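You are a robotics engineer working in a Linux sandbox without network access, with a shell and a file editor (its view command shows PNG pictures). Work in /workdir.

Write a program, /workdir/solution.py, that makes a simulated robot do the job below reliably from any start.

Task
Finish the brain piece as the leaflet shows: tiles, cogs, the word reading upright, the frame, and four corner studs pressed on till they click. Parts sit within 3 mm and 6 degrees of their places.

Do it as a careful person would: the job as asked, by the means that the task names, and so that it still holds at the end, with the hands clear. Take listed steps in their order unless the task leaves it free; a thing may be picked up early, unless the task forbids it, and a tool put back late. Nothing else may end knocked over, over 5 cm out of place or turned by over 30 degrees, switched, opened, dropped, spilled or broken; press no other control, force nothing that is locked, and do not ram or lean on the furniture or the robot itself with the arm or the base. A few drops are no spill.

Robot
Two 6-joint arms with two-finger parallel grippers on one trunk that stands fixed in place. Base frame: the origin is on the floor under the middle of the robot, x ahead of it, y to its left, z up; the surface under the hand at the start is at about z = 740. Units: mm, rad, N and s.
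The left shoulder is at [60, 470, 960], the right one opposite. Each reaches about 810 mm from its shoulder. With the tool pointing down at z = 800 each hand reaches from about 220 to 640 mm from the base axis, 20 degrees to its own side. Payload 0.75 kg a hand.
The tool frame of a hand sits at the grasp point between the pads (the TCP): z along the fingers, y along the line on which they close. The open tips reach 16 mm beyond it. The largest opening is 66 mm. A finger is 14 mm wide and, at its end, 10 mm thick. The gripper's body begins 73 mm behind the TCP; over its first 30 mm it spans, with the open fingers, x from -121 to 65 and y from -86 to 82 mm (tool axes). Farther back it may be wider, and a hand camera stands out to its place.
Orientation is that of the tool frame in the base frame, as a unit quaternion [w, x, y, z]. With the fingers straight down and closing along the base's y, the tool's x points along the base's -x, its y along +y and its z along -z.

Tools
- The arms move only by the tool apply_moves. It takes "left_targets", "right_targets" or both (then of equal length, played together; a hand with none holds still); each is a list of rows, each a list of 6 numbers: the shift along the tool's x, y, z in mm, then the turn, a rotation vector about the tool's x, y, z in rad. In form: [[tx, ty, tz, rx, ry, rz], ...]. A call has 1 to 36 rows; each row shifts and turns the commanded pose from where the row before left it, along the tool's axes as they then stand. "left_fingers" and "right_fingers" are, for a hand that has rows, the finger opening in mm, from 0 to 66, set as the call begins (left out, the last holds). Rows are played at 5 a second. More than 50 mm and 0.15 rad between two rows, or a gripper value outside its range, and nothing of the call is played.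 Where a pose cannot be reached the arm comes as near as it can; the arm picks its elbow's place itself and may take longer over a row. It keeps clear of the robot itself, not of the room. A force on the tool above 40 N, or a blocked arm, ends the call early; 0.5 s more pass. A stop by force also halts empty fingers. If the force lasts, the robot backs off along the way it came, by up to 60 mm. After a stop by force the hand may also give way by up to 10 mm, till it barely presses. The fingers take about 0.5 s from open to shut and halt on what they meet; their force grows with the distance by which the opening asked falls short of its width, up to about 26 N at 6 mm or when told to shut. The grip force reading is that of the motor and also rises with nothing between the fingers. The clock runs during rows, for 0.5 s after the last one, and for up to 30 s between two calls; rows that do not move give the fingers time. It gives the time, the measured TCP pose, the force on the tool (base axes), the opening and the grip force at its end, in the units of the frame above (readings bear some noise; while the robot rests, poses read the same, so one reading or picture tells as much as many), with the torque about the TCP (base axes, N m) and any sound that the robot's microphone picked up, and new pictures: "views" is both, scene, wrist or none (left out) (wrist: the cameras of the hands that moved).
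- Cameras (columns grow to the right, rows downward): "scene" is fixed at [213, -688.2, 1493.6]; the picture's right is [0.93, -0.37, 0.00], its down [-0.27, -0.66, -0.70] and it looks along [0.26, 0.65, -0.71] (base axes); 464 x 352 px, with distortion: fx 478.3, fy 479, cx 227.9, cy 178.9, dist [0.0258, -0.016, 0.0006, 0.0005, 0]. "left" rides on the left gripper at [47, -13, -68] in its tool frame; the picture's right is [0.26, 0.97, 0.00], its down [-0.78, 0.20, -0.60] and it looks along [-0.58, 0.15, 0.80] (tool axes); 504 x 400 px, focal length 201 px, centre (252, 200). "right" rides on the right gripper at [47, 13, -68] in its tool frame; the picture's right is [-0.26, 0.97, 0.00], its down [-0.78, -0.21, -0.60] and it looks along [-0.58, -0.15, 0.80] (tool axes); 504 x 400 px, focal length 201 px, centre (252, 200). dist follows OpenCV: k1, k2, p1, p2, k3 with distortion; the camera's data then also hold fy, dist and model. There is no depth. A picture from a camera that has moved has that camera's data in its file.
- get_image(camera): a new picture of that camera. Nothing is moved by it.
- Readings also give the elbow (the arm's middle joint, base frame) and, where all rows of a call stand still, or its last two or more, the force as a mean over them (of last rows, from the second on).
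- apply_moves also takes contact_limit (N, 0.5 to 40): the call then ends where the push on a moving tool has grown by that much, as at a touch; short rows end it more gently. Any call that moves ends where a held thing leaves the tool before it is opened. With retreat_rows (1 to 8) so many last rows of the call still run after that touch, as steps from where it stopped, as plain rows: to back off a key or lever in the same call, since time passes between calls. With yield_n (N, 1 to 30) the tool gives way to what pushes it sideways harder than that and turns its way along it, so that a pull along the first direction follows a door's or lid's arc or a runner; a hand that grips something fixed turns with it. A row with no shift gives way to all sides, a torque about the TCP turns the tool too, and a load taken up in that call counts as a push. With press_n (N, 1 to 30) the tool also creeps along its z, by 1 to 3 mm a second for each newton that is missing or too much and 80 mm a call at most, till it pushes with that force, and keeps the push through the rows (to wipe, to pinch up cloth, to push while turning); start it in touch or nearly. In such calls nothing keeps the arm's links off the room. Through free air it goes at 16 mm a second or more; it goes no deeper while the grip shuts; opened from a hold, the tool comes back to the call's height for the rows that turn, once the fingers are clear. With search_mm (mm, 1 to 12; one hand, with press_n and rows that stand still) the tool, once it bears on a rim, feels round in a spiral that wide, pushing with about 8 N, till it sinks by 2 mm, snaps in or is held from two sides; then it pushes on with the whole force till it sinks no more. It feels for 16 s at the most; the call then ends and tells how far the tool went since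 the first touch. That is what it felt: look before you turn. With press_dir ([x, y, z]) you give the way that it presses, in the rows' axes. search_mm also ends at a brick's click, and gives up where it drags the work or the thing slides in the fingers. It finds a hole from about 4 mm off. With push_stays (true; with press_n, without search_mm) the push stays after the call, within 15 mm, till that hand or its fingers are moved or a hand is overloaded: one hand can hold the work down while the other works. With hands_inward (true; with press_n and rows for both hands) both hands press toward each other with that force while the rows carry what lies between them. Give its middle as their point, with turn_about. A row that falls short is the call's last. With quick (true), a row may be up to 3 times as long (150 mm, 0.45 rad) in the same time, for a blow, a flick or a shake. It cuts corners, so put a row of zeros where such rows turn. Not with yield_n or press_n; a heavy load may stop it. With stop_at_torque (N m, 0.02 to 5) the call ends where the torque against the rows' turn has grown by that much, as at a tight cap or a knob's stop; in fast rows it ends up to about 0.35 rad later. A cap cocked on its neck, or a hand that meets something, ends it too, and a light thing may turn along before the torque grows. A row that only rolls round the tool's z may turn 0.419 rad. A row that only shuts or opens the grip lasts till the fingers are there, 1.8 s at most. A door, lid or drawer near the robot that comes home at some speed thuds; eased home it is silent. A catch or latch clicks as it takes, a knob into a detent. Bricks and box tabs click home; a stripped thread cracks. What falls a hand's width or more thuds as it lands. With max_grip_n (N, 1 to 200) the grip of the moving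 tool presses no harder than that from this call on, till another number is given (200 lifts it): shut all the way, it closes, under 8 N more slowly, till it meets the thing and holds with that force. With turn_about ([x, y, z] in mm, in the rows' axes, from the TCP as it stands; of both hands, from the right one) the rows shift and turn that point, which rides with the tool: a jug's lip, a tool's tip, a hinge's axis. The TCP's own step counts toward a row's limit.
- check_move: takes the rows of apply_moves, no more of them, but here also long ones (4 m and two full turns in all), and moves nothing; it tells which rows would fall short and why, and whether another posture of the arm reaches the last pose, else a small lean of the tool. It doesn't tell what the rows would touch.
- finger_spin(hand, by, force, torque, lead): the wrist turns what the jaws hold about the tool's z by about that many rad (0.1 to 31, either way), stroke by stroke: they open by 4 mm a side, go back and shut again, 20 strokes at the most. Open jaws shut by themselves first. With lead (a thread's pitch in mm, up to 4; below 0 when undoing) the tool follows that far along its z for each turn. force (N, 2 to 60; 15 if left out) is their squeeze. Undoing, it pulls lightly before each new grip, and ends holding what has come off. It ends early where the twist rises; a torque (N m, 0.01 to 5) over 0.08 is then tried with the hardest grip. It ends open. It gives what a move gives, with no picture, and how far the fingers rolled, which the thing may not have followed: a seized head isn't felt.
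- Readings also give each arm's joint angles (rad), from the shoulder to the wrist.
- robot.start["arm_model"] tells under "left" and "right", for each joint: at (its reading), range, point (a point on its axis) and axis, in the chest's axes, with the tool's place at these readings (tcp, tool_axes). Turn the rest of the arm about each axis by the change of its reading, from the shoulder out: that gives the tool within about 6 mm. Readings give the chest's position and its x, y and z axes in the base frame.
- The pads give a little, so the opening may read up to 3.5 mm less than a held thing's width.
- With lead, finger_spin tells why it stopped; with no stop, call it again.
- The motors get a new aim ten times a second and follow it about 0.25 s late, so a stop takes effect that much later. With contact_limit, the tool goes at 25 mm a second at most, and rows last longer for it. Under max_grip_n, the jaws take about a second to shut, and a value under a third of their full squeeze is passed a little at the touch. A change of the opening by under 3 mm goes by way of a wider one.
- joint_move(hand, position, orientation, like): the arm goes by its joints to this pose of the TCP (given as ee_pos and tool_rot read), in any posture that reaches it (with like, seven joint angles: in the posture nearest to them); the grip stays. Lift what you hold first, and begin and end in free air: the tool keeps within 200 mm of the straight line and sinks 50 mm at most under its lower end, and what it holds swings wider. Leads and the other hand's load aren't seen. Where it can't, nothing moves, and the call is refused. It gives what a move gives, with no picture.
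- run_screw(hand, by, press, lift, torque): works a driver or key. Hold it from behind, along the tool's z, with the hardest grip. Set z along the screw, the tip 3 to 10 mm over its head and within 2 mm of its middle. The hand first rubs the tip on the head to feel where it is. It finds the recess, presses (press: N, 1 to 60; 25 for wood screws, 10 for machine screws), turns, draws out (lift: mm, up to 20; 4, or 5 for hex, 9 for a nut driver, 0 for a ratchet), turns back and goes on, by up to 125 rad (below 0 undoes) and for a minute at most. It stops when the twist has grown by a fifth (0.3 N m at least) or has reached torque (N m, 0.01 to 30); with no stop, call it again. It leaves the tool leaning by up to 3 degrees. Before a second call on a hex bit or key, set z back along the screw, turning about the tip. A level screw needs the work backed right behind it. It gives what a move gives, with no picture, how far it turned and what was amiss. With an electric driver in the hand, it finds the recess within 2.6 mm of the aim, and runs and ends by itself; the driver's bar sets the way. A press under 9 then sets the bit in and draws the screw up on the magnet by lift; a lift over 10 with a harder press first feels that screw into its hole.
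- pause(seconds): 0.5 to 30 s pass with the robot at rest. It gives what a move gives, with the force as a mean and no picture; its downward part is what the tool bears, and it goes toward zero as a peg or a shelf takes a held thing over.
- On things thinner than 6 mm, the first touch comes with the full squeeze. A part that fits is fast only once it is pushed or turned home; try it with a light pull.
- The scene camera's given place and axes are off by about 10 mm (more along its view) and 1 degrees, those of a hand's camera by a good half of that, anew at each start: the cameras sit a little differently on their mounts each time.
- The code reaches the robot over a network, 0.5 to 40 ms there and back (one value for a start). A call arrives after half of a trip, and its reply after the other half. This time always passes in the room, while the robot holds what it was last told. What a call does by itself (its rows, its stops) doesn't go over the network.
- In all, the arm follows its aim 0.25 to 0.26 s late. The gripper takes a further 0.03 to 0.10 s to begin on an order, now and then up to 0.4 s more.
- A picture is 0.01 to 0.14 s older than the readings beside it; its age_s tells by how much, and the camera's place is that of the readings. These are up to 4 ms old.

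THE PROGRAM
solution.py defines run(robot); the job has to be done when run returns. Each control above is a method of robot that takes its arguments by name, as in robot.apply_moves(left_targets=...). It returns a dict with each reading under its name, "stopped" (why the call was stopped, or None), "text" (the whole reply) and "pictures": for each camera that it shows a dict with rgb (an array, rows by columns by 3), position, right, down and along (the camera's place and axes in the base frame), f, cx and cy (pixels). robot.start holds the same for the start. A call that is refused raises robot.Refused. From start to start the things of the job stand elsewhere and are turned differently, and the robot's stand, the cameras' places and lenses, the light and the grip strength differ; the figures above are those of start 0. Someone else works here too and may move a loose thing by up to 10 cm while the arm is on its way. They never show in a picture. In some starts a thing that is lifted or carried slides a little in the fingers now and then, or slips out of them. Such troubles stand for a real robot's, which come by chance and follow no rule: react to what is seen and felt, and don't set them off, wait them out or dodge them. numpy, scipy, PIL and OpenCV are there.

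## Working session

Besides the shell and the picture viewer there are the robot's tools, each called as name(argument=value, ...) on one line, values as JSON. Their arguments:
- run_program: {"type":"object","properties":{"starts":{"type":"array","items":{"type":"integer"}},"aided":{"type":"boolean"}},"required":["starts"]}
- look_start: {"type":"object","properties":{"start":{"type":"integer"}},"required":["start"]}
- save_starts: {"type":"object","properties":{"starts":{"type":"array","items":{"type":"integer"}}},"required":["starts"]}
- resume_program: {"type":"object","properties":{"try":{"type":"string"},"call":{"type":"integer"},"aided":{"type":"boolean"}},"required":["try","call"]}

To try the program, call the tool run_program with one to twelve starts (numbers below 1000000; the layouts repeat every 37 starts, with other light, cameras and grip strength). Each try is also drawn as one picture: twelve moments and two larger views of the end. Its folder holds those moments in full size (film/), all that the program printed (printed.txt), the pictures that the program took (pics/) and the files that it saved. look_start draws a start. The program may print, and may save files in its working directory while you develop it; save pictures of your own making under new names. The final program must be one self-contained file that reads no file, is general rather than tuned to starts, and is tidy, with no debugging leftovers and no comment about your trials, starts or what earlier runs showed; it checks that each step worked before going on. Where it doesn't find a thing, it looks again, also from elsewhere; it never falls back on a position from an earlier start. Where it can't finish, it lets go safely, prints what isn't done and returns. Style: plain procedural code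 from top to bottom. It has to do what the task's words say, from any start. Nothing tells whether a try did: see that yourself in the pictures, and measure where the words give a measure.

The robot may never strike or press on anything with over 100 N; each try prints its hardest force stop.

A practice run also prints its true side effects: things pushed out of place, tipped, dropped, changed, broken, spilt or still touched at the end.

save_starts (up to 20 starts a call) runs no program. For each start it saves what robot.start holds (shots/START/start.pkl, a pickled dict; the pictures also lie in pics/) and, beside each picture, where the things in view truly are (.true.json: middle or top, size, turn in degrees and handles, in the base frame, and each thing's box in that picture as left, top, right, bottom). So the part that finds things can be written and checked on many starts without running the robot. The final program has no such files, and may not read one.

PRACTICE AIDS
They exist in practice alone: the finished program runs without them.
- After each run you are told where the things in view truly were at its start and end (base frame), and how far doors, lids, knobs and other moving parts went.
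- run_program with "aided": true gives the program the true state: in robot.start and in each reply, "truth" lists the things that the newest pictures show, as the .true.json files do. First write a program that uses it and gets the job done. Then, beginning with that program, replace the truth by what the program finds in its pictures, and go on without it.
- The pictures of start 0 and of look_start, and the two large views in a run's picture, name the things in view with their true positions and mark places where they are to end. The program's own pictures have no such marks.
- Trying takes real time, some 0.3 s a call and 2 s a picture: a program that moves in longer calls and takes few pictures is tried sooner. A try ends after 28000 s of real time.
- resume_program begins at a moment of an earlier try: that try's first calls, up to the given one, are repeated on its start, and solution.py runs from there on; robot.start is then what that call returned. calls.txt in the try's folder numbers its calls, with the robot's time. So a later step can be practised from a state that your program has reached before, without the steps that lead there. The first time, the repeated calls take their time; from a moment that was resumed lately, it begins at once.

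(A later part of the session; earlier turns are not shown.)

```bash
cd /workdir && cat src/65_recognise.py && cat src/90_main.py
```

```text
# ---------------------------------------------------------------- telling how a part lies

LEAST_MATCH = 0.48
CUBE_TURNS = np.round(Rotation.create_group("O").as_matrix())


def about_middle(kind, rot):
    """The pose, in a part's frame, that turns it about its middle."""
    middle = UP * kind["size"][2] / 2
    return pose(rot, middle - rot @ middle)


def ways_to_lie(thing):
    """Groups of like turns in which a spotted part may rest."""
    name, yaw = thing["kind"]["name"], yaw_of(thing["pose"])
    if name == "stud":
        return [[np.eye(3)], [rot_x(np.pi)], [rot_z(turn * DEG) @ rot_x(np.pi / 2) for turn in range(0, 360, 15)]]
    if "bar" in name:
        return [[rot_z(yaw + turn * DEG) @ rot_x(roll * DEG) for turn in (-3, 0, 3) for roll in rolls]
                for rolls in ((0,), (90, 180, 270))]
    if name == "word":
        return [[rot_z(yaw + turn * DEG) for turn in range(-15, 16, 5)]]
    return [[rot_z(turn * DEG) for turn in (range(0, 90, 10) if "tile" in name else range(0, 40, 7))]]


def gap_under(job, kind, frame):
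    corners = carry(frame, kind["corners"])
    return (corners[:, 2] - ground_at(job, *corners[:, :2].T)).min()


def likely_poses(job, thing, rots, tilts):
    """Poses on the ground about where a part was spotted, in each turn and tilted by each rotation vector."""
    kind, middle = thing["kind"], middle_of(thing)
    rots = [cv2.Rodrigues(tilt)[0] @ rot for rot, tilt in product(rots, tilts)]
    frames = [pose(rot, middle - rot @ UP * kind["size"][2] / 2) for rot in rots]
    return [shift(0, 0, -gap_under(job, kind, frame)) @ frame for frame in frames]


def credit(job, kind, fit, sights):
    """A fit's match, less if it isn't upright or is sunk in the ground.

    A stud's outline says little, so its hole and its footing count too.
    """
    match, gap = fit["match"] - 0.08 * (fit["pose"][2, 2] < 0.7), gap_under(job, kind, fit["pose"])
    if kind["name"] != "stud":
        return match - 0.04 * max(-gap - 2, 0) * (slope_under(job, dict(fit, kind=kind)) == 0).all()
    hole = mark_match(kind, fit["pose"], sights)
    return match + (0 if hole is None else 0.4 * (hole - 0.15)) - 0.04 * max(abs(gap) - 2, 0)


def marked_side(kind, frame, sights):
    """Of the poses in which a block's outline looks the same, that which best fits the mark seen or not seen."""
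    best = (-np.inf, frame)
    for rot in CUBE_TURNS:
        if abs(abs(rot) @ kind["size"] - kind["size"]).max() < 2:
            other = frame @ about_middle(kind, rot)
            score = mark_match(kind, other, sights)
            if score is None:
                score = 0.25 if other[2, 2] < -0.5 else 0.3
            best = max(best, (score, other), key=lambda pair: pair[0])
    return best[1]


def slope_under(job, thing):
    """The axis about which a step in the ground may tilt a part; zero on flat ground."""
    corners = carry(thing["pose"], thing["kind"]["corners"])[:, :2]
    away = corners - corners.mean(0)
    ground = ground_at(job, *(corners + 4 * unit(away)).T)
    uphill = np.linalg.lstsq(away, ground - ground.mean(), rcond=None)[0]
    return unit(np.array([uphill[1], -uphill[0], 0])) * (np.ptp(ground) > 0)


def recognise(job, thing, views):
    """Measures a spotted part's pose in close views; False if they don't show it. Setbacks make it less choosy."""
    kind, sights, ways = thing["kind"], [sight_of(job, view, built(job)) for view in views], ways_to_lie(thing)
    stiffness = held_to([4, 4, 3] + [(1.5 if kind["name"] == "stud" else 4) * DEG] * 3)
    fits = [locate(kind, likely_poses(job, thing, rots, [np.zeros(3)]), shift_grid(12, 1.5), sights, stiffness, 6)
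            for rots in ways]
    fit = flat = max(fits, key=lambda fit: credit(job, kind, fit, sights))
    thing["pose"] = fit["pose"] if fit["match"] > LEAST_MATCH else thing["pose"]
    axis, most = slope_under(job, thing), min(35 * DEG, 10 / kind["size"][0] + 2 * DEG)
    if axis.any() or fit["match"] < LEAST_MATCH + 0.1:
        tilts = np.outer([0.3, 0.55, 0.7, 0.85, 1], axis * most) if axis.any() else ring((0, 0), most * 0.6, 0, 6)
        other = locate(kind, likely_poses(job, thing, ways[0], tilts), shift_grid(10, 1.5, (-3, 0, 3)), sights, stiffness, 6)
        fits.append(other)  #DBG
        if credit(job, kind, other, sights) > credit(job, kind, flat, sights) + (0.01 if axis.any() else 0.08):
            fit = other
    thing["why"] = [(round(f["match"], 2), round(credit(job, kind, f, sights), 2), round(gap_under(job, kind, f["pose"]), 1)) for f in fits]  #DBG
    thing["pose"], thing["match"] = fit["pose"], fit["match"]
    if kind["mark"] and not kind["round"]:
        thing["pose"] = marked_side(kind, fit["pose"], sights)
    if kind["round"] and abs(fit["pose"][2, 2]) < 0.5:
        thing["pose"] = fit["pose"] @ level(0, 0, 0, np.arctan2(fit["pose"][2, 1], fit["pose"][2, 0]))
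    uneven, rest = slope_under(job, thing).any(), resting_frame(thing)
    resting = thing["pose"] @ rest
    if tilt_of(resting) < 8 * DEG and (not uneven or kind["name"] == "stud") and fit is flat:
        thing["pose"] = level(*resting[:3, 3], yaw_of(resting)) @ inverse(rest)
    thing["askew"] = kind["name"] == "stud" and fit is not flat and not thing.get("laid")
    return fit["match"] > LEAST_MATCH - 0.02 * np.clip(job["setbacks"] - 2, 0, 6)


# ---------------------------------------------------------------- the job

MOST_ROUNDS = 20


def first_look(job):
    """Calibrates both arms and maps the table; False if the panel or the furniture isn't found."""
    views = {}
    for hand in HANDS:
        move(job, hand, [mirrored(hand, *REST)])
        reset_aim(job, hand)
    for hand in HANDS:
        views[hand] = survey(job, hand)
        job[hand]["lens"] = views[hand][0]
        if not measure_fingers(job, hand, views[hand]):
            return False
        learn_arm(job, hand, [views[hand][i] for i in (2, 3, 1, 4, 5, 0)])
    for hand in HANDS:
        if "panel" in job:
            learn_arm(job, hand, panel_views(job, hand))
        note("KEYS", hand, len(job[hand]["keys"]))  #DBG
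        if len(job[hand]["keys"]) < 3:
            return False
        balance_colours(job, hand, views[hand])
    keep("survey0.pkl", [{k: v for k, v in view.items() if k != "rgb"} for view in views["left"] + views["right"]])  #DBG
    found = find_furniture(job, views["left"] + views["right"])
    detect(job, views["left"] + views["right"])
    note("SURVEY", found, job["panel"][:2, 3], yaw_of(job["panel"]) / DEG, [(t["kind"]["name"], "%.2f" % t["score"], *t["pose"][:2, 3].astype(int).tolist()) for t in job["loose"]])  #DBG
    return found


def look_again(job):
    """Finds the panel and the loose parts anew."""
    for hand in HANDS:
        park(job, hand)
    job["surveys"] += 1
    views = survey(job, "left") + survey(job, "right")
    keep("survey%d.pkl" % job["surveys"], [{k: v for k, v in view.items() if k != "rgb"} for view in views])  #DBG
    for pair in (views[2:4], views[9:11], views[5:7], views[12:14]):
        if find_panel(job, pair) is not None:
            break
    detect(job, views)
    note("SURVEY", job["panel"][:2, 3], yaw_of(job["panel"]) / DEG, [(t["kind"]["name"], "%.2f" % t["score"], *t["pose"][:2, 3].astype(int).tolist()) for t in job["loose"]])  #DBG


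def take_from_list(job, name, goal):
    """The spotted part of this kind that lies nearest to the goal, or None."""
    alike = [thing for thing in job["loose"] if thing["kind"]["name"] == name]
    nearest = min(alike, key=lambda thing: np.linalg.norm(thing["pose"][:2, 3] - goal[:2, 3]), default=None)
    job["loose"] = [thing for thing in job["loose"] if thing is not nearest]
    return nearest


def make_room(job):
    """Moves aside those studs that would be hard to get at once the frame stands."""
    frame = [{"kind": job["kinds"][name], "pose": job["panel"] @ place} for name, place in STEPS if "bar" in name]
    for thing in [thing for thing in job["loose"] if thing["kind"]["name"] == "stud"]:
        later = plan_move(dict(job, placed=job["placed"] + frame), thing, STEPS[-1][1])
        near = np.abs(carry(inverse(job["panel"]), thing["pose"][:3, 3])).max() < 170
        if near and (not later or later["rough"]) and inspect(job, thing):
            plan = plan_move(job, thing, None)
            note("  MAKE ROOM", bool(plan))  #DBG
            hold = plan and pick(job, thing, plan)
            if hold:
                thing.update(set_down(job, hold, plan["put"]))


def do_step(job, name, place):
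    """Fetches a part of this kind and seats it in its place; False if that fails again and again."""
    thing = None
    job.update(setbacks=0, missed=[], clicked=False)
    for _ in range(MOST_ROUNDS):
        thing = thing or take_from_list(job, name, job["panel"] @ place)
        if not thing:
            look_again(job)
            continue
        spotted = dict(thing)
        plan = (thing.pop("measured", False) or inspect(job, thing)) and plan_move(job, thing, place)
        if plan: note("  plan", plan["hand"], "final", plan["final"], "gap", plan["gap"], "rough", plan["rough"], "tip %.0f" % (tilt_of(plan["place"]) / DEG), "lean %.0f %.0f" % (180 - tilt_of(thing["pose"] @ plan["grasp"]) / DEG, 180 - tilt_of(plan["put"]) / DEG), "reach %.0f %.0f" % (wrist_reach(plan["hand"], thing["pose"] @ plan["grasp"]), wrist_reach(plan["hand"], plan["put"])), plan["put"][:3, 3])  #DBG
        if plan is None: note("  NO PLAN"); keep("noplan%d.pkl" % CALLS[0], ({k: v for k, v in job.items() if k not in ("robot", "reply")}, thing, place))  #DBG
        hold, seated = plan and pick(job, thing, plan), False
        if not plan:
            job["missed"].append(spotted)
            thing, job["loose"] = None, []
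        elif hold and not plan["final"]:
            thing = set_down(job, hold, plan["put"])
            continue
        elif hold and insert(job, hold, plan["place"], plan["put"] @ hold["pose"]):
            thing = {"kind": hold["kind"], "pose": held_pose(job, hold)}
            if "bar" in name or "cog" in name:
                bear(job, hold["hand"], np.zeros(6))
            let_go(job, hold["hand"], plan["width"] + (14 if name == "stud" else 5))
            seated = check_seat(job, thing, place)
        elif hold:
            thing = put_aside(job, hold)
            if hold["panel"] is None:
                thing, job["loose"] = None, []
        if job["clicked"] if name == "stud" else seated:
            job["placed"].append({"kind": job["kinds"][name], "pose": job["panel"] @ place})
            return True
        job["setbacks"] += 1
        note("  SETBACK", job["setbacks"])  #DBG
    return False


def run(robot):
    robot = Logged(robot)  #DBG
    job = start_job(robot)
    ready = False
    while not ready and job["surveys"] < 4:
        ready = first_look(job)
        job["surveys"] += not ready
    if ready:
        for name, place in STEPS:
            note("STEP", len(job["placed"]), name); checkpoint(job, len(job["placed"]))  #DBG
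            if not do_step(job, name, place):
                break
            if name == "word":
                make_room(job)
        for hand in HANDS:
            park(job, hand)
        for hand in HANDS:
            move(job, hand, [read_pose(robot.start, hand)])
    for name, _ in STEPS[len(job["placed"]):]:
        print("Not done:", name)
    note("END", len(job["placed"]), *(np.round(job[hand]["band"] * 1e3).tolist() for hand in HANDS), [job[hand]["drag"] for hand in HANDS])  #DBG
```

```bash
cd /workdir && sed -n 38,135p src/75_hand.py; cat src/35_parts.py; cat dev/wm.py
```

```text
def park(job, hand):
    if not job[hand]["parked"]:
        travel(job, hand, mirrored(hand, *REST))
        reset_aim(job, hand)
    job[hand]["parked"] = True


def viewpoints(job, thing):
    """A hand and two poses side by side from which its camera sees a part well."""
    kind, middle, best = thing["kind"], middle_of(thing), (np.inf,)
    world, length = height_maps(job, thing), kind["size"][0]
    marks = middle + np.outer(np.array([-0.5, -0.44, -0.36, 0, 0.36, 0.44, 0.5]) * length, thing["pose"][:3, 0])
    for hand, far in product(HANDS, (75, 120)):
        rots = [tool_rot(azimuth(hand, middle) + turn * DEG, lean * DEG)
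                for turn in range(-75, 76, 15) for lean in range(-10, 46, 5)]
        tools = np.array([[pose(rot, middle - rot @ (22, aside, far + 0.45 * length)) for rot in rots] for aside in (-45, 45)])
        local = (marks - tools[..., None, :3, 3]) @ tools[..., :3, :3]
        unseen = hidden(MOUNT[hand][:3, 3], local.reshape(-1, 3), finger_solids(66.0), 3).reshape(local.shape[:-1])
        unseen |= ~in_picture(job[hand]["lens"], carry(inverse(MOUNT[hand]), local), 15)
        rays = middle + unit(carry_all(tools, MOUNT[hand][None, :3, 3]) - middle) * np.arange(15, 90, 5)[:, None]
        covered = (look_up(world["near"], rays) > rays[..., 2]).any(-1)
        costs = (tool_costs(world, hand, tools, 66.0, 0) + 8 * unseen.mean(-1) + 6 * covered).sum(0)
        costs = varied(job, costs)
        cost = costs.min() + far / 20 + job[hand]["parked"] + np.linalg.norm(middle - shoulder(hand)) / 100
        if cost < best[0]:
            best = (cost, hand, list(tools[:, np.argmin(costs)]))
    return best[1:]


def look_at(job, thing):
    """Two close views of a thing, or none if no hand gets to see it."""
    found = viewpoints(job, thing)
    if not found:
        return []
    hand, (first, second) = found
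    return [travel(job, hand, first, opening=66, look=True), move(job, hand, [second], look=True)]


def inspect(job, thing):
    """Measures a part closely where it was spotted; False if it isn't there."""
    views = look_at(job, thing)
    known = bool(views) and recognise(job, thing, views)
    note("  inspect", thing["kind"]["name"], known, "%.2f" % thing.get("match", 0), middle_of(thing), "tilt %.0f yaw %.0f" % (tilt_of(thing["pose"]) / DEG, yaw_of(thing["pose"]) / DEG), thing.get("askew"))  #DBG
    for view in views: snap(job, "inspect", view, [(thing["pose"], thing["kind"])])  #DBG
    return known


# ---------------------------------------------------------------- picking up

def still_there(job, thing, view):
    """Corrects a part's pose by a view from just above it; False if the view doesn't show it there."""
    fit = fit_shape(thing["kind"], thing["pose"], [sight_of(job, view, built(job))], thing["pose"],
                    held_to([1.5, 1.5, 0.8, 0.35 * DEG, 0.35 * DEG, 1.5 * DEG]), (7, 5, 4, 3, 2, 2))
    note("  hover %.2f n %d" % (fit["match"], fit["count"]), fit["pose"][:3, 3] - thing["pose"][:3, 3], untwist(inverse(thing["pose"]) @ fit["pose"])[3:] / DEG)  #DBG
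    snap(job, "hover", view, [(fit["pose"], thing["kind"])], built(job))  #DBG
    if fit["match"] > 0.35:
        thing["pose"] = fit["pose"]
    return fit["match"] > 0.35


def holding(job, hand):
    return job[hand]["width"] > 8


def held_pose(job, hold):
    return tool_now(job, hold["hand"]) @ hold["pose"]


def tooth_turns(kind):
    """The turns from which to begin a fit; a cog may have turned by a part of a tooth."""
    return [level(0, 0, 0, part * 2 * np.pi / kind["turns"]) for part in ((0, -1 / 3, 1 / 3) if "cog" in kind["name"] else (0,))]


def measure_held(job, hold, view):
    """Fits the pose of the held part in the tool frame, where it may have slid; False if it isn't seen there."""
    kind, before = hold["kind"], hold["pose"]
    _, camera, blocks, margin = sight_of(job, view, built(job), 0.7)
    sights = [(view, inverse(view_tool(job, view)) @ camera, blocks, margin)]
    to_tool = frame_shift_matrix(shift(*-TIP) @ before)
    stiffness = to_tool.T @ held_to([1.0, 0.4, 0.6, 0.6 * DEG, 1.0 * DEG, 0.6 * DEG]) @ to_tool
    if kind["round"]:
        stiffness[5, :] /= 6
        stiffness[:, 5] /= 6
    fits = [fit_shape(kind, before @ turn, sights, before @ turn, stiffness, (6, 4, 3, 2, 2)) for turn in tooth_turns(kind)]
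    fit = max(fits, key=lambda fit: fit["match"] + 0.03 * (fit is fits[0]))
    if len(fits) > 1: note("  teeth", np.array([fit["match"] for fit in fits]))  #DBG
    if fit["match"] < max(hold.get("match", 0) - 0.15, 0.45):
        swings = np.arange(-4, 5) * min(2.5 / kind["size"][0], 4 * DEG)
        frames = [pose(rot_y(swing), TIP) @ shift(*-TIP) @ before for swing in swings]
        shifts = np.array(list(product(np.arange(-8, 8.1), [0], np.arange(-6, 8.1))))
        slid = locate(kind, frames, shifts, sights, stiffness * 0.3)
        note("  slid? %.2f -> %.2f" % (fit["match"], slid["match"]))  #DBG
        fit = slid if slid["match"] > fit["match"] + 0.12 else fit
    note("  held %.2f n %d w %.1f" % (fit["match"], fit["count"], view["width"]), untwist(fit["pose"] @ inverse(before))[3:] / DEG, fit["pose"][:3, 3] - before[:3, 3])  #DBG
    snap(job, "held", view, [(view_tool(job, view) @ fit["pose"], kind)], built(job))  #DBG
    if fit["match"] > 0.35:
# How the leaflet shows each cog turned: the angle of one of its teeth.
TOOTH_AT = {"small cog": 11 * DEG, "large cog": 7 * DEG}
# The steps in their order: the kind of part and its place on the panel.
STEPS = ([(name, level(*POCKETS[name], POCKET_Z, 0)) for name in ("red tile", "teal tile")]
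         + [(name, level(*AXLES[name], COLLAR_Z, TOOTH_AT[name])) for name in ("small cog", "large cog")]
         + [("word", level(*SLOT, SLOT_Z, 0))]
         + [("teal bar", level(u, 0, 0, np.pi / 2)) for u in (-POST_AT, POST_AT)]
         + [("red bar", level(0, v, 0, 0)) for v in (-POST_AT, POST_AT)]
         + [("stud", level(*corner, 18, 0)) for corner in CORNERS])


def block_shape(size, tint):
    corners = box_corners((-size[0] / 2, -size[1] / 2, 0), (size[0] / 2, size[1] / 2, size[2]))
    return shape(body_edges(corners, tint, 1.5), [corners])


def cog_shape(teeth, root, tip):
    tooth = np.array([[np.sqrt(root ** 2 - 2.2 ** 2), -2.2, 9], [tip, -1.25, 9], [tip, 1.25, 9],
                      [np.sqrt(root ** 2 - 2.2 ** 2), 2.2, 9]])
    rim = np.vstack([tooth @ rot_z(angle).T for angle in np.arange(teeth) * 2 * np.pi / teeth])
    samples = outline(rim, ANY) + outline(ring((0, 0), 3.45, 9, 14), DARK)
    return shape(samples, [turned((0, 0), [(tip, 0), (tip, 9)], 16)])


def bar_shape(tint, tab_low, tab_high):
    middle = box_corners((-76, -12, 0), (76, 12, 18))
    tabs = box_corners((-100, -12, tab_low), (100, 12, tab_high))
    samples = [sample for sample in body_edges(middle, tint, 4) if not tab_low <= sample[0][2] <= tab_high]
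    samples += [sample for sample in body_edges(tabs, tint, 4) if abs(sample[0][0]) > 76 or sample[0][2] != 9]
    for end in (-POST_AT, POST_AT):
        samples += outline(ring((end, 0), 4.65, tab_high, 16), DARK)
    return shape(samples, [middle, tabs])


def stud_shape():
    dome = [(9.4 * np.cos(angle), 8.5 + 7 * np.sin(angle)) for angle in np.linspace(0, 1.45, 6)]
    samples = body_edges(turned((0, 0), [(9.4, 0)] + dome, 24), GOLD, 1.5)
    samples = [sample[:5] + (False,) for sample in samples] + outline(ring((0, 0), 4.3, 0, 16)[::-1], DARK, 2, -UP)
    return shape(samples, [turned((0, 0), [(9.3, 0)] + dome[::2], 12)])


def mark(drawing, z, face):
    """What is drawn on a face (8 pixels a mm, light is 1) as points with their shades."""
    drawing = cv2.GaussianBlur(drawing, (0, 0), 4)[3::6, 3::6]
    rows, columns = np.indices(drawing.shape).reshape(2, -1) * 0.75
    return {"point": np.c_[columns - columns.mean(), rows.mean() - rows, np.full(rows.shape, z)],
            "shade": drawing.ravel(), "face": face}


def flower_mark(petals, radius):
    drawing = np.zeros((120, 120), np.float32)
    cv2.circle(drawing, (60, 60), 14, 0.6, -1)
    for x, y, _ in ring((60, 60), 4.7 * 8, 0, petals):
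        cv2.circle(drawing, (round(x), round(y)), round(radius * 8), 1, -1)
    return mark(drawing, 17.0, UP)


def hole_mark():
    drawing = np.ones((96, 96), np.float32)
    cv2.circle(drawing, (48, 48), 34, 0, -1)
    return mark(drawing, 0.0, -UP)


def word_mark():
    drawing = np.ones((108, 432), np.float32)
    strokes = [(x, -4, x, 4, 2.3) for x in (-20, -12.2, -5.4, -0.4, 15.9)] + [
        (-24.7, 4.7, 9, 4.7, 0.7), (10, 4.7, 23.5, 4.7, 0.5), (-23, -4.4, 6, -4.4, 0.5), (13.5, -4.4, 24.5, -4.4, 0.5),
        (-24.3, 4.5, -24.3, 2.6, 0.8), (-15.6, 4.5, -15.6, 2.6, 0.8), (-12, 0.3, -5, 0.3, 0.8), (4.5, -4, 4.5, 4, 0.8),
        (5.3, 4, 11, -3.6, 2.2), (11.4, -4, 11.4, 4, 0.8), (17, 0, 22.5, 4.6, 0.8), (18.7, 0.6, 22.8, -3.9, 2.1)]
    for x0, y0, x1, y1, thick in strokes:
        cv2.line(drawing, (round(216 + 8 * x0), round(54 - 8 * y0)), (round(216 + 8 * x1), round(54 - 8 * y1)), 0,
                 round(8 * thick))
    return mark(drawing, 15.0, UP)


def part_kinds():
    """Each kind's shape, size and tint, how many turns about z look alike, how low the fingertips
    may grip, how far it slides into its place, and its mark."""
    kinds = {
        "red tile": (block_shape((17, 17, 17), RED), (17, 17, 17), RED, 4, 9.0, PAPER_Z - POCKET_Z, flower_mark(4, 2.6)),
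        "teal tile": (block_shape((17, 17, 17), TEAL), (17, 17, 17), TEAL, 4, 9.0, PAPER_Z - POCKET_Z, flower_mark(8, 1.4)),
        "small cog": (cog_shape(9, 12.6, 16.1), (32, 32, 9), LIGHT, 9, 1.8, 13.0, None),
        "large cog": (cog_shape(14, 20.6, 24.1), (48, 48, 9), GOLD, 14, 1.8, 13.0, None),
        "word": (block_shape((60, 16, 15), ANY), (60, 16, 15), LIGHT, 1, 9.0, -SLOT_Z, word_mark()),
        "teal bar": (bar_shape(TEAL, 0, 9), (200, 24, 18), TEAL, 2, 7.0, POST_Z, None),
        "red bar": (bar_shape(RED, 9, 18), (200, 24, 18), RED, 2, 7.0, 18.0, None),
        "stud": (stud_shape(), (19, 19, 15.5), GOLD, ROUND, 4.5, POST_Z - 18, hole_mark())}
    return {name: dict(model, name=name, size=np.array(size, float), colour=colour, turns=turns, round=turns > 4,
                       grip=grip, entry=entry, mark=drawn)
            for name, (model, size, colour, turns, grip, entry, drawn) in kinds.items()}


import sys,pickle,glob; sys.path.insert(0,'/workdir/dev')
from sn import *
R={}
for d in sorted(glob.glob('runs/02[678]_start*')):
    run=d[5:]
    for s in snaps(run):
        f,k=s['items'][0]
        if k.get('name')!='word': continue
        sights=[sight_of(s['job'],s['view'],s['others'])]
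        vals=[mark_match(k,f@shift(x,0,0),sights) for x in (0,1,2,3,5,7,10,15,20,-1,-2,-3,-5,-7,-10,-15,-20)]
        bad=run=='028_start124' and s['call']>288
        R.setdefault((s['tag'],bad),[]).append((run,s['call'],[np.nan if v is None else v for v in vals]))
np.set_printoptions(precision=2,suppress=True,linewidth=200)
for key,L in R.items():
    A=np.array([l[2] for l in L])
    print(key,len(A),'nan',np.isnan(A[:,0]).sum(),'at0 pct',np.nanpercentile(A[:,0],[0,2,10,50,100]),'max shifted',np.nanmax(A[:,1:],0))
    if not key[1]: print('   low',[(l[0][4:],l[1],round(l[2][0],2),round(np.nanmax([l[2][i] for i in (1,2,9,10)]),2)) for l in sorted(L,key=lambda l:np.nan_to_num(l[2][0],nan=9))[:6]])
```

```bash
cd /workdir && grep -n "STEP 4" -A60 runs/028_start114/notes.txt | cut -c1-220 | head -120; cat dev/sn.py
```

```text
186:167|280|347 STEP 4 word
187-167|280|348   travel left 0 [310. 400. 980.]
188-169|285|351   travel right 0 [ 680.69 -199.33  843.67]
189-171|291|357   inspect word True 0.83 [ 730.85 -228.19  748.45] tilt 0 yaw 134 False
190-171|291|357   plan right final True gap 5 rough False tip 0 lean 50 50 reach 571 522 [459.13  52.84 780.01]
191-171|291|357   travel right 0 [ 723.5  -235.2   820.26]
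192-172|294|360   hover 0.81 n 155 [1.08 2.37 0.14] [-0.16 -0.   -0.14]
193-173|296|362   hover 0.84 n 155 [0.42 0.49 0.29] [-0.35  0.16 -0.62]
194-173|296|362     lower 20.0 push 0.8 [0.1  0.63] -0.72 [ 0.31  3.09 -0.77  0.09 -0.32  0.06] tilt 0.6
195-174|296|363     lower 15.1 push 0.9 [ 0.84 -0.37] -0.61 [ 0.16  3.26 -0.85  0.12 -0.34  0.08] tilt 0.7
196-175|297|363     lower 9.6 push 0.9 [ 1.07 -1.3 ] -0.32 [ 0.29  3.32 -0.94 -0.09 -0.35 -0.06] tilt 0.8
197-176|298|364     lower 10.0 push -0.3 [-1.82 -0.22] 0.20 [ 0.56  2.61  1.45  0.   -0.29  0.01] tilt 0.9
198-177|299|365     lower 6.1 push 0.1 [-0.76 -1.11] 0.13 [ 0.42  2.84  0.32 -0.06 -0.3  -0.05] tilt 0.9
199-178|300|365     lower 3.2 push 1.2 [ 0.11 -0.99] -0.00 [-0.68  3.62  0.43  0.08 -0.13  0.05] tilt 0.9
200-179|300|366     lower -1.8 push 1.1 [ 1.29 -0.94] -0.18 [-0.51  3.56 -0.56 -0.11 -0.26 -0.11] tilt 1.1
201-181|303|368   closed w 58.6 of 60.0 [-1.25 -0.03 -0.32] 32.9
202-182|304|370   held 0.75 n 132 w 58.6 [-0.18 -1.02 -0.1 ] [-1.24  0.36  0.03]
203-182|304|371   travel right 0 [459.01  52.09 809.57]
204-183|309|377   held 0.86 n 132 w 58.6 [-0.18 -0.56 -0.03] [-0.3   0.2   0.55]
205-183|309|377   panel 0.88 n 198 [-0.22  0.1   0.46] [-0.49 -0.1   0.19] [468.06   1.57]
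206-183|309|377     lower 32.4 push 1.4 [-0.63 -1.38] -0.24 [ 0.18  3.69 -0.62  0.01 -0.29 -0.02] tilt 0.3
207-184|310|378     lower 29.4 push 0.7 [-0.36 -1.48] -0.31 [-0.18  3.35  0.14  0.12 -0.34  0.1 ] tilt 0.4
208-185|311|380     lower 24.9 push -0.1 [0.7  0.07] -0.08 [ 0.09  2.88 -1.33 -0.1  -0.31 -0.08] tilt 0.5
209-186|312|381     lower 22.2 push -0.7 [0.25 0.83] -0.01 [ 0.64  2.53  0.15 -0.06 -0.33 -0.07] tilt 0.9
210-187|313|381     lower 18.4 push 0.4 [-0.33  0.14] 0.29 [ 0.24  3.18  0.17  0.1  -0.32  0.1 ] tilt 1.4
211-188|313|382     lower 13.9 push -0.6 [0.38 0.11] -0.18 [ 0.49  2.55 -0.24  0.07 -0.33  0.05] tilt 1.8
212-189|314|383     lower 12.0 push 1.2 [-0.26 -0.58] -0.09 [ 0.62  3.68  0.79  0.12 -0.35  0.11] tilt 2.3
213-190|315|384     lower 7.9 push 0.2 [ 1.36 -0.26] -0.15 [ 0.37  3.14 -1.02 -0.11 -0.32 -0.11] tilt 2.6
214-191|316|385     lower 8.0 push -0.7 [-1.48  0.69] 0.38 [ 0.67  2.53  0.91  0.12 -0.29  0.11] tilt 3.6
215-192|316|386     lower 5.4 push 1.5 [-0.77  0.82] 0.30 [ 0.3   3.95 -0.51 -0.14  0.05 -0.12] tilt 3.7
216-193|317|387     lower 5.5 push 2.1 [-1.11  0.6 ] 0.14 [ 0.33  4.37  0.68  0.07 -0.38  0.05] tilt 3.9
217-194|318|390   held 0.95 n 112 w 58.6 [0.14 0.2  0.03] [ 0.32 -0.7  -0.53]
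218-194|318|390   close 0.97 n 55 [-0.17 -0.63  0.13]
219-194|318|390   left 8.4 tilt 4.1 [-1.69 -0.87  6.16]
220-194|318|390     feel 0.8 0.012 [-0.55  5.77 -1.35 -1.03 12.48  4.19]
221-195|321|395     lower 7.4 push 2.3 [-1.59 -0.32] 0.28 [ 0.5   4.49  0.62 -0.15 -0.41 -0.15] tilt 3.7
222-196|322|397   held 0.95 n 114 w 58.6 [ 0.04  0.04 -0.01] [ 0.05 -0.11 -0.11]
223-196|322|398   close 0.98 n 52 [0.16 0.19 0.23]
224-196|322|398   left 7.9 tilt 3.7 [-0.4  -1.38  5.94]
225-196|322|398     feel -0.8 0.016 [-5.4   4.48 -1.41  1.41 13.93  0.74]
226-197|325|402     lower 6.1 push 2.7 [-0.75 -0.8 ] 0.13 [ 0.13  4.74  1.65 -0.18 -0.03 -0.15] tilt 3.1
227-198|326|405   held 0.95 n 104 w 58.6 [-0.11  2.89  0.32] [ 0.41 -0.02 -0.64]
228-198|326|405   close 0.98 n 47 [ 0.04 -0.09  0.03]
229-198|326|405   left 6.7 tilt 4.7 [ 0.38 -0.17  5.03]
230-198|326|405     feel 1.8 0.020 [  2.84   3.    -2.71   2.31  -1.46 -13.49]
231-199|329|410     lower 6.0 push 2.2 [-0.73 -0.78] -0.06 [0.3  4.41 1.06 0.09 0.18 0.08] tilt 5.5
232-200|330|413   held 0.93 n 110 w 58.7 [-0.39  3.14  0.6 ] [ 0.16 -0.18 -0.88]
233-200|330|413   close 0.97 n 47 [-0.34  0.01  0.13]
234-200|330|413   left 7.3 tilt 7.8 [ 0.07 -0.43  4.96]
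235-202|333|417   travel right 40 [457.12  51.49 807.89]
236-203|337|421   held 0.83 n 130 w 58.7 [ 0.02  0.17 -0.01] [-0.22 -0.18  0.37]
237-203|337|421   panel 0.87 n 189 [ 0.28 -0.35  0.84] [-0.59 -0.04 -0.05] [468.16   1.26]
238-203|337|421     lower 32.7 push 0.2 [-2.13  0.48] -0.12 [ 0.35  3.13  0.15  0.11 -0.32  0.09] tilt 0.5
239-204|338|422     lower 30.4 push -0.3 [-1.22  0.3 ] -0.02 [-0.47  2.82  0.06  0.12  0.35  0.1 ] tilt 0.5
240-205|338|423     lower 26.2 push -0.9 [-0.21  1.3 ] 0.19 [ 0.25  2.43 -0.38 -0.04 -0.3  -0.04] tilt 1.0
241-206|339|424     lower 23.6 push -0.9 [-0.25  0.66] -0.03 [ 0.63  2.34 -0.12 -0.07 -0.35 -0.05] tilt 1.3
242-207|340|424     lower 20.2 push -0.1 [ 0.04 -0.15] 0.02 [ 0.54  2.78  0.27 -0.03 -0.32 -0.03] tilt 2.1
243-208|340|425     lower 18.6 push -0.3 [-1.02 -0.  ] 0.04 [ 0.43  2.65  1.28  0.08 -0.32  0.07] tilt 2.9
244-209|341|426     lower 13.2 push 0.4 [ 0.56 -0.24] -0.08 [ 0.46  3.08 -0.01  0.07 -0.31  0.05] tilt 3.5
245-210|342|427     lower 9.6 push 0.5 [ 0.61 -0.2 ] -0.06 [ 0.77  3.22 -0.76 -0.06 -0.33 -0.04] tilt 4.7
246-211|343|428     lower 7.5 push 0.2 [ 0.73 -0.07] -0.12 [-0.12  3.02  0.38  0.1  -0.32  0.09] tilt 5.7
"""sn.py run call_from call_to [tags] [half] [scale] [cols]"""
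import sys,pickle; sys.path.insert(0,'/workdir/dev'); from show import *
K=part_kinds(); K['panel']=panel_shape()
def snaps(run):
    with open(f'/workdir/runs/{run}/snaps.pkl','rb') as f:
        while True:
            try: s=pickle.load(f)
            except Exception: return
            s['view'].setdefault('correction',np.eye(4)); s['view']['rgb']=developed(dict(balance=s['balance'],softness=s.get('softness',0.0)),s['view']['raw']); s['job']={h:{'errors':s['errors'][h]} for h in HANDS}; s['job'].update({'panel':s['panel'],'panel shape':K['panel']})
            s['items']=[(p,K[n]) for p,n in s['items']]; s['others']=[(p,K[n]) for p,n in s['others']]
            yield s
if __name__=='__main__':
    a=sys.argv; tags=a[4].split(',') if len(a)>4 and a[4]!='all' else None; half=int(a[5]) if len(a)>5 else 70; scale=float(a[6]) if len(a)>6 else 2; cols=int(a[7]) if len(a)>7 else 5
    ims=[];lab=[]
    for run in a[1].split(','):
      for s in snaps(run):
        if int(a[2])<=s['call']<=int(a[3]) and (not tags or s['tag'] in tags):
            f,m=s['items'][0]; c=carry(f,[0,0,8]) if 'name' in m else carry(view_tool(s['job'],s['view']),[5,0,25])
            ims.append(overlay(s['job'],s['view'],s['items'],c if half else None,half,scale,s['others'])); lab.append(f"{s['call']} {s['tag']}")
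    mont(ims[:40],cols,'/workdir/dev/a.png',1,lab); print(len(ims))
```

```bash
cd /workdir && awk '/STEP 4/{f=1} /STEP 5/{f=0} f' runs/028_start114/notes.txt | grep -v "lower" | cut -c1-220 | sed -n 20,140p; python3 dev/sn.py 028_start114 172 330 held,check,inspect,hover 80 1.6 6
```

```text
196|322|398   left 7.9 tilt 3.7 [-0.4  -1.38  5.94]
196|322|398     feel -0.8 0.016 [-5.4   4.48 -1.41  1.41 13.93  0.74]
198|326|405   held 0.95 n 104 w 58.6 [-0.11  2.89  0.32] [ 0.41 -0.02 -0.64]
198|326|405   close 0.98 n 47 [ 0.04 -0.09  0.03]
198|326|405   left 6.7 tilt 4.7 [ 0.38 -0.17  5.03]
198|326|405     feel 1.8 0.020 [  2.84   3.    -2.71   2.31  -1.46 -13.49]
200|330|413   held 0.93 n 110 w 58.7 [-0.39  3.14  0.6 ] [ 0.16 -0.18 -0.88]
200|330|413   close 0.97 n 47 [-0.34  0.01  0.13]
200|330|413   left 7.3 tilt 7.8 [ 0.07 -0.43  4.96]
202|333|417   travel right 40 [457.12  51.49 807.89]
203|337|421   held 0.83 n 130 w 58.7 [ 0.02  0.17 -0.01] [-0.22 -0.18  0.37]
203|337|421   panel 0.87 n 189 [ 0.28 -0.35  0.84] [-0.59 -0.04 -0.05] [468.16   1.26]
213|345|431   held 0.94 n 108 w 58.7 [-0.01  0.17  0.01] [ 0.14  0.03 -0.13]
213|345|431   close 0.96 n 58 [ 0.09 -0.06  0.1 ]
213|345|431   left 10.4 tilt 6.5 [-0.14 -0.01  7.04]
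215|347|434   travel right 40 [457.36  51.29 807.88]
216|351|439   slid? 0.78 -> 0.78
216|351|439   held 0.78 n 132 w 58.7 [-0.1  -0.25 -0.05] [-0.23 -0.14  0.32]
216|351|439   panel 0.88 n 185 [ 0.04 -0.44  0.71] [-0.59 -0.07 -0.07] [468.38   1.27]
226|358|451   STALLED
227|359|454   held 0.92 n 113 w 58.7 [-0.16  0.49 -0.09] [ 0.08 -0.04 -0.06]
227|359|454   close 0.92 n 87 [0.35 0.29 0.61]
227|359|454   left 14.0 tilt 9.9 [-0.1  -1.51  8.73]
229|362|457 ASTRAY right [ -0.01  -1.45   0.92 -11.88  -1.7   10.78]
230|363|460   travel right 60 [ 428.95 -156.22  791.84]
231|371|468   held 0.78 n 138 w 58.7 [ 0.41 -0.96  0.07] [-0.3  -0.36  0.94]
240|379|477   SETBACK 1
240|379|477   travel right 0 [ 449.61 -119.89  856.09]
242|386|485   inspect word True 0.87 [ 434.57 -162.91  753.74] tilt 0 yaw 31 False
242|386|486   plan right final True gap 5 rough False tip 0 lean 30 30 reach 511 572 [460.89  58.33 778.23]
242|386|486   travel right 0 [ 432.   -158.55  823.77]
243|390|490   hover 0.85 n 155 [ 0.02 -1.22 -0.96] [ 0.09  0.02 -0.08]
244|392|493   hover 0.86 n 155 [-0.17 -0.43  0.47] [ 0.07  0.13 -0.23]
252|399|500   closed w 58.7 of 60.0 [ 0.09  0.9  -1.55] 32.8
253|400|504   held 0.85 n 132 w 58.7 [ 0.33 -0.3  -0.3 ] [-1.14  0.25  1.19]
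253|400|504   travel right 0 [461.05  57.63 808.7 ]
254|407|511   held 0.75 n 132 w 58.7 [ 0.08 -1.7  -0.04] [-0.52  0.38  1.48]
254|407|511   panel 0.90 n 138 [-0.49 -1.28  0.03] [-0.25 -0.07 -0.2 ] [468.11   0.49]
266|416|527   held 0.82 n 91 w 58.7 [-0.23  0.19 -0.18] [ 0.07  0.03 -0.21]
266|416|527   close 0.86 n 86 [ 0.24 -0.49  0.26]
266|416|527   left 3.1 tilt 0.5 [-0.38 -1.28  2.92]
268|420|531   travel right 0 [ 310. -400.  980.]
269|425|535 ASTRAY right [ 1.44 28.41  7.61 -1.59 -6.77  6.87]
270|426|536   travel left 0 [503.65  81.62 865.71]
272|432|543   panel 0.90 n 678 [0.06 0.87 0.32] [ 0.04 -0.15 -0.22] [468.13   0.72]
272|432|544   check 0.75 n 227 False lift 3.8 [-0.48  1.47  1.86  7.08  1.81 -0.29] [0.7  0.71 0.75 0.63 0.66]
272|432|544   SETBACK 2
272|432|544   plan left final True gap 5 rough False tip 0 lean 10 5 reach 540 559 [463.81  61.9  776.62]
272|432|544   travel left 0 [463.96  66.21 828.18]
273|436|548   hover 0.78 n 116 [-0.56  0.1  -0.99] [-0.03 -0.1   0.02]
274|437|550   hover 0.74 n 113 [-0.12  0.09 -1.66] [-0.04 -0.2  -0.3 ]
283|445|557   closed w 14.6 of 16.0 [0.31 1.05 0.24] 33.0
284|446|560   held 0.66 n 112 w 14.6 [ 0.03 -2.1   1.3 ] [-0.   -0.6   1.38]
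284|446|560   travel left 0 [465.04  62.41 809.47]
285|449|564   held 0.61 n 111 w 14.6 [-1.69 -1.58  0.26] [-0.8   0.58  1.26]
285|449|564   panel 0.88 n 158 [-0.76  0.38 -0.07] [-0.1  -0.03  0.15] [467.52   1.21]
285|449|565   travel left 0 [464.27  63.18 810.6 ]
286|452|568   held 0.66 n 111 w 14.6 [-1.14 -0.75 -0.14] [-0.39  0.37  0.65]
286|452|568   panel 0.93 n 139 [ 0.27 -0.03 -0.05] [-0.04 -0.12  0.03] [467.73   1.25]
286|452|569   travel left 0 [464.46  63.44 811.19]
287|455|572   held 0.69 n 111 w 14.6 [-0.26 -0.23 -0.06] [-0.1   0.09  0.19]
287|455|572   panel 0.93 n 146 [ 0.02 -0.43 -0.03] [-0.06 -0.09  0.  ] [467.69   0.9 ]
299|465|583   held 0.77 n 75 w 14.6 [-0.25 -0.16  0.17] [-0.06  0.08  0.08]
299|465|583   close 0.91 n 112 [-0.02  0.17  0.45]
299|465|583   left 0.5 tilt 0.4 [-0.01  0.79  0.4 ]
301|468|587   travel left 0 [502.07  80.66 863.29]
303|473|592   panel 0.89 n 657 [0.14 0.23 0.19] [ 0.09 -0.1  -0.04] [467.55   1.16]
303|473|593   check 0.96 n 219 True lift 0.6 [ 0.02 -0.    0.34 -1.65  0.08  0.01] [0.96 0.96 0.96 0.96 0.54]
40
```

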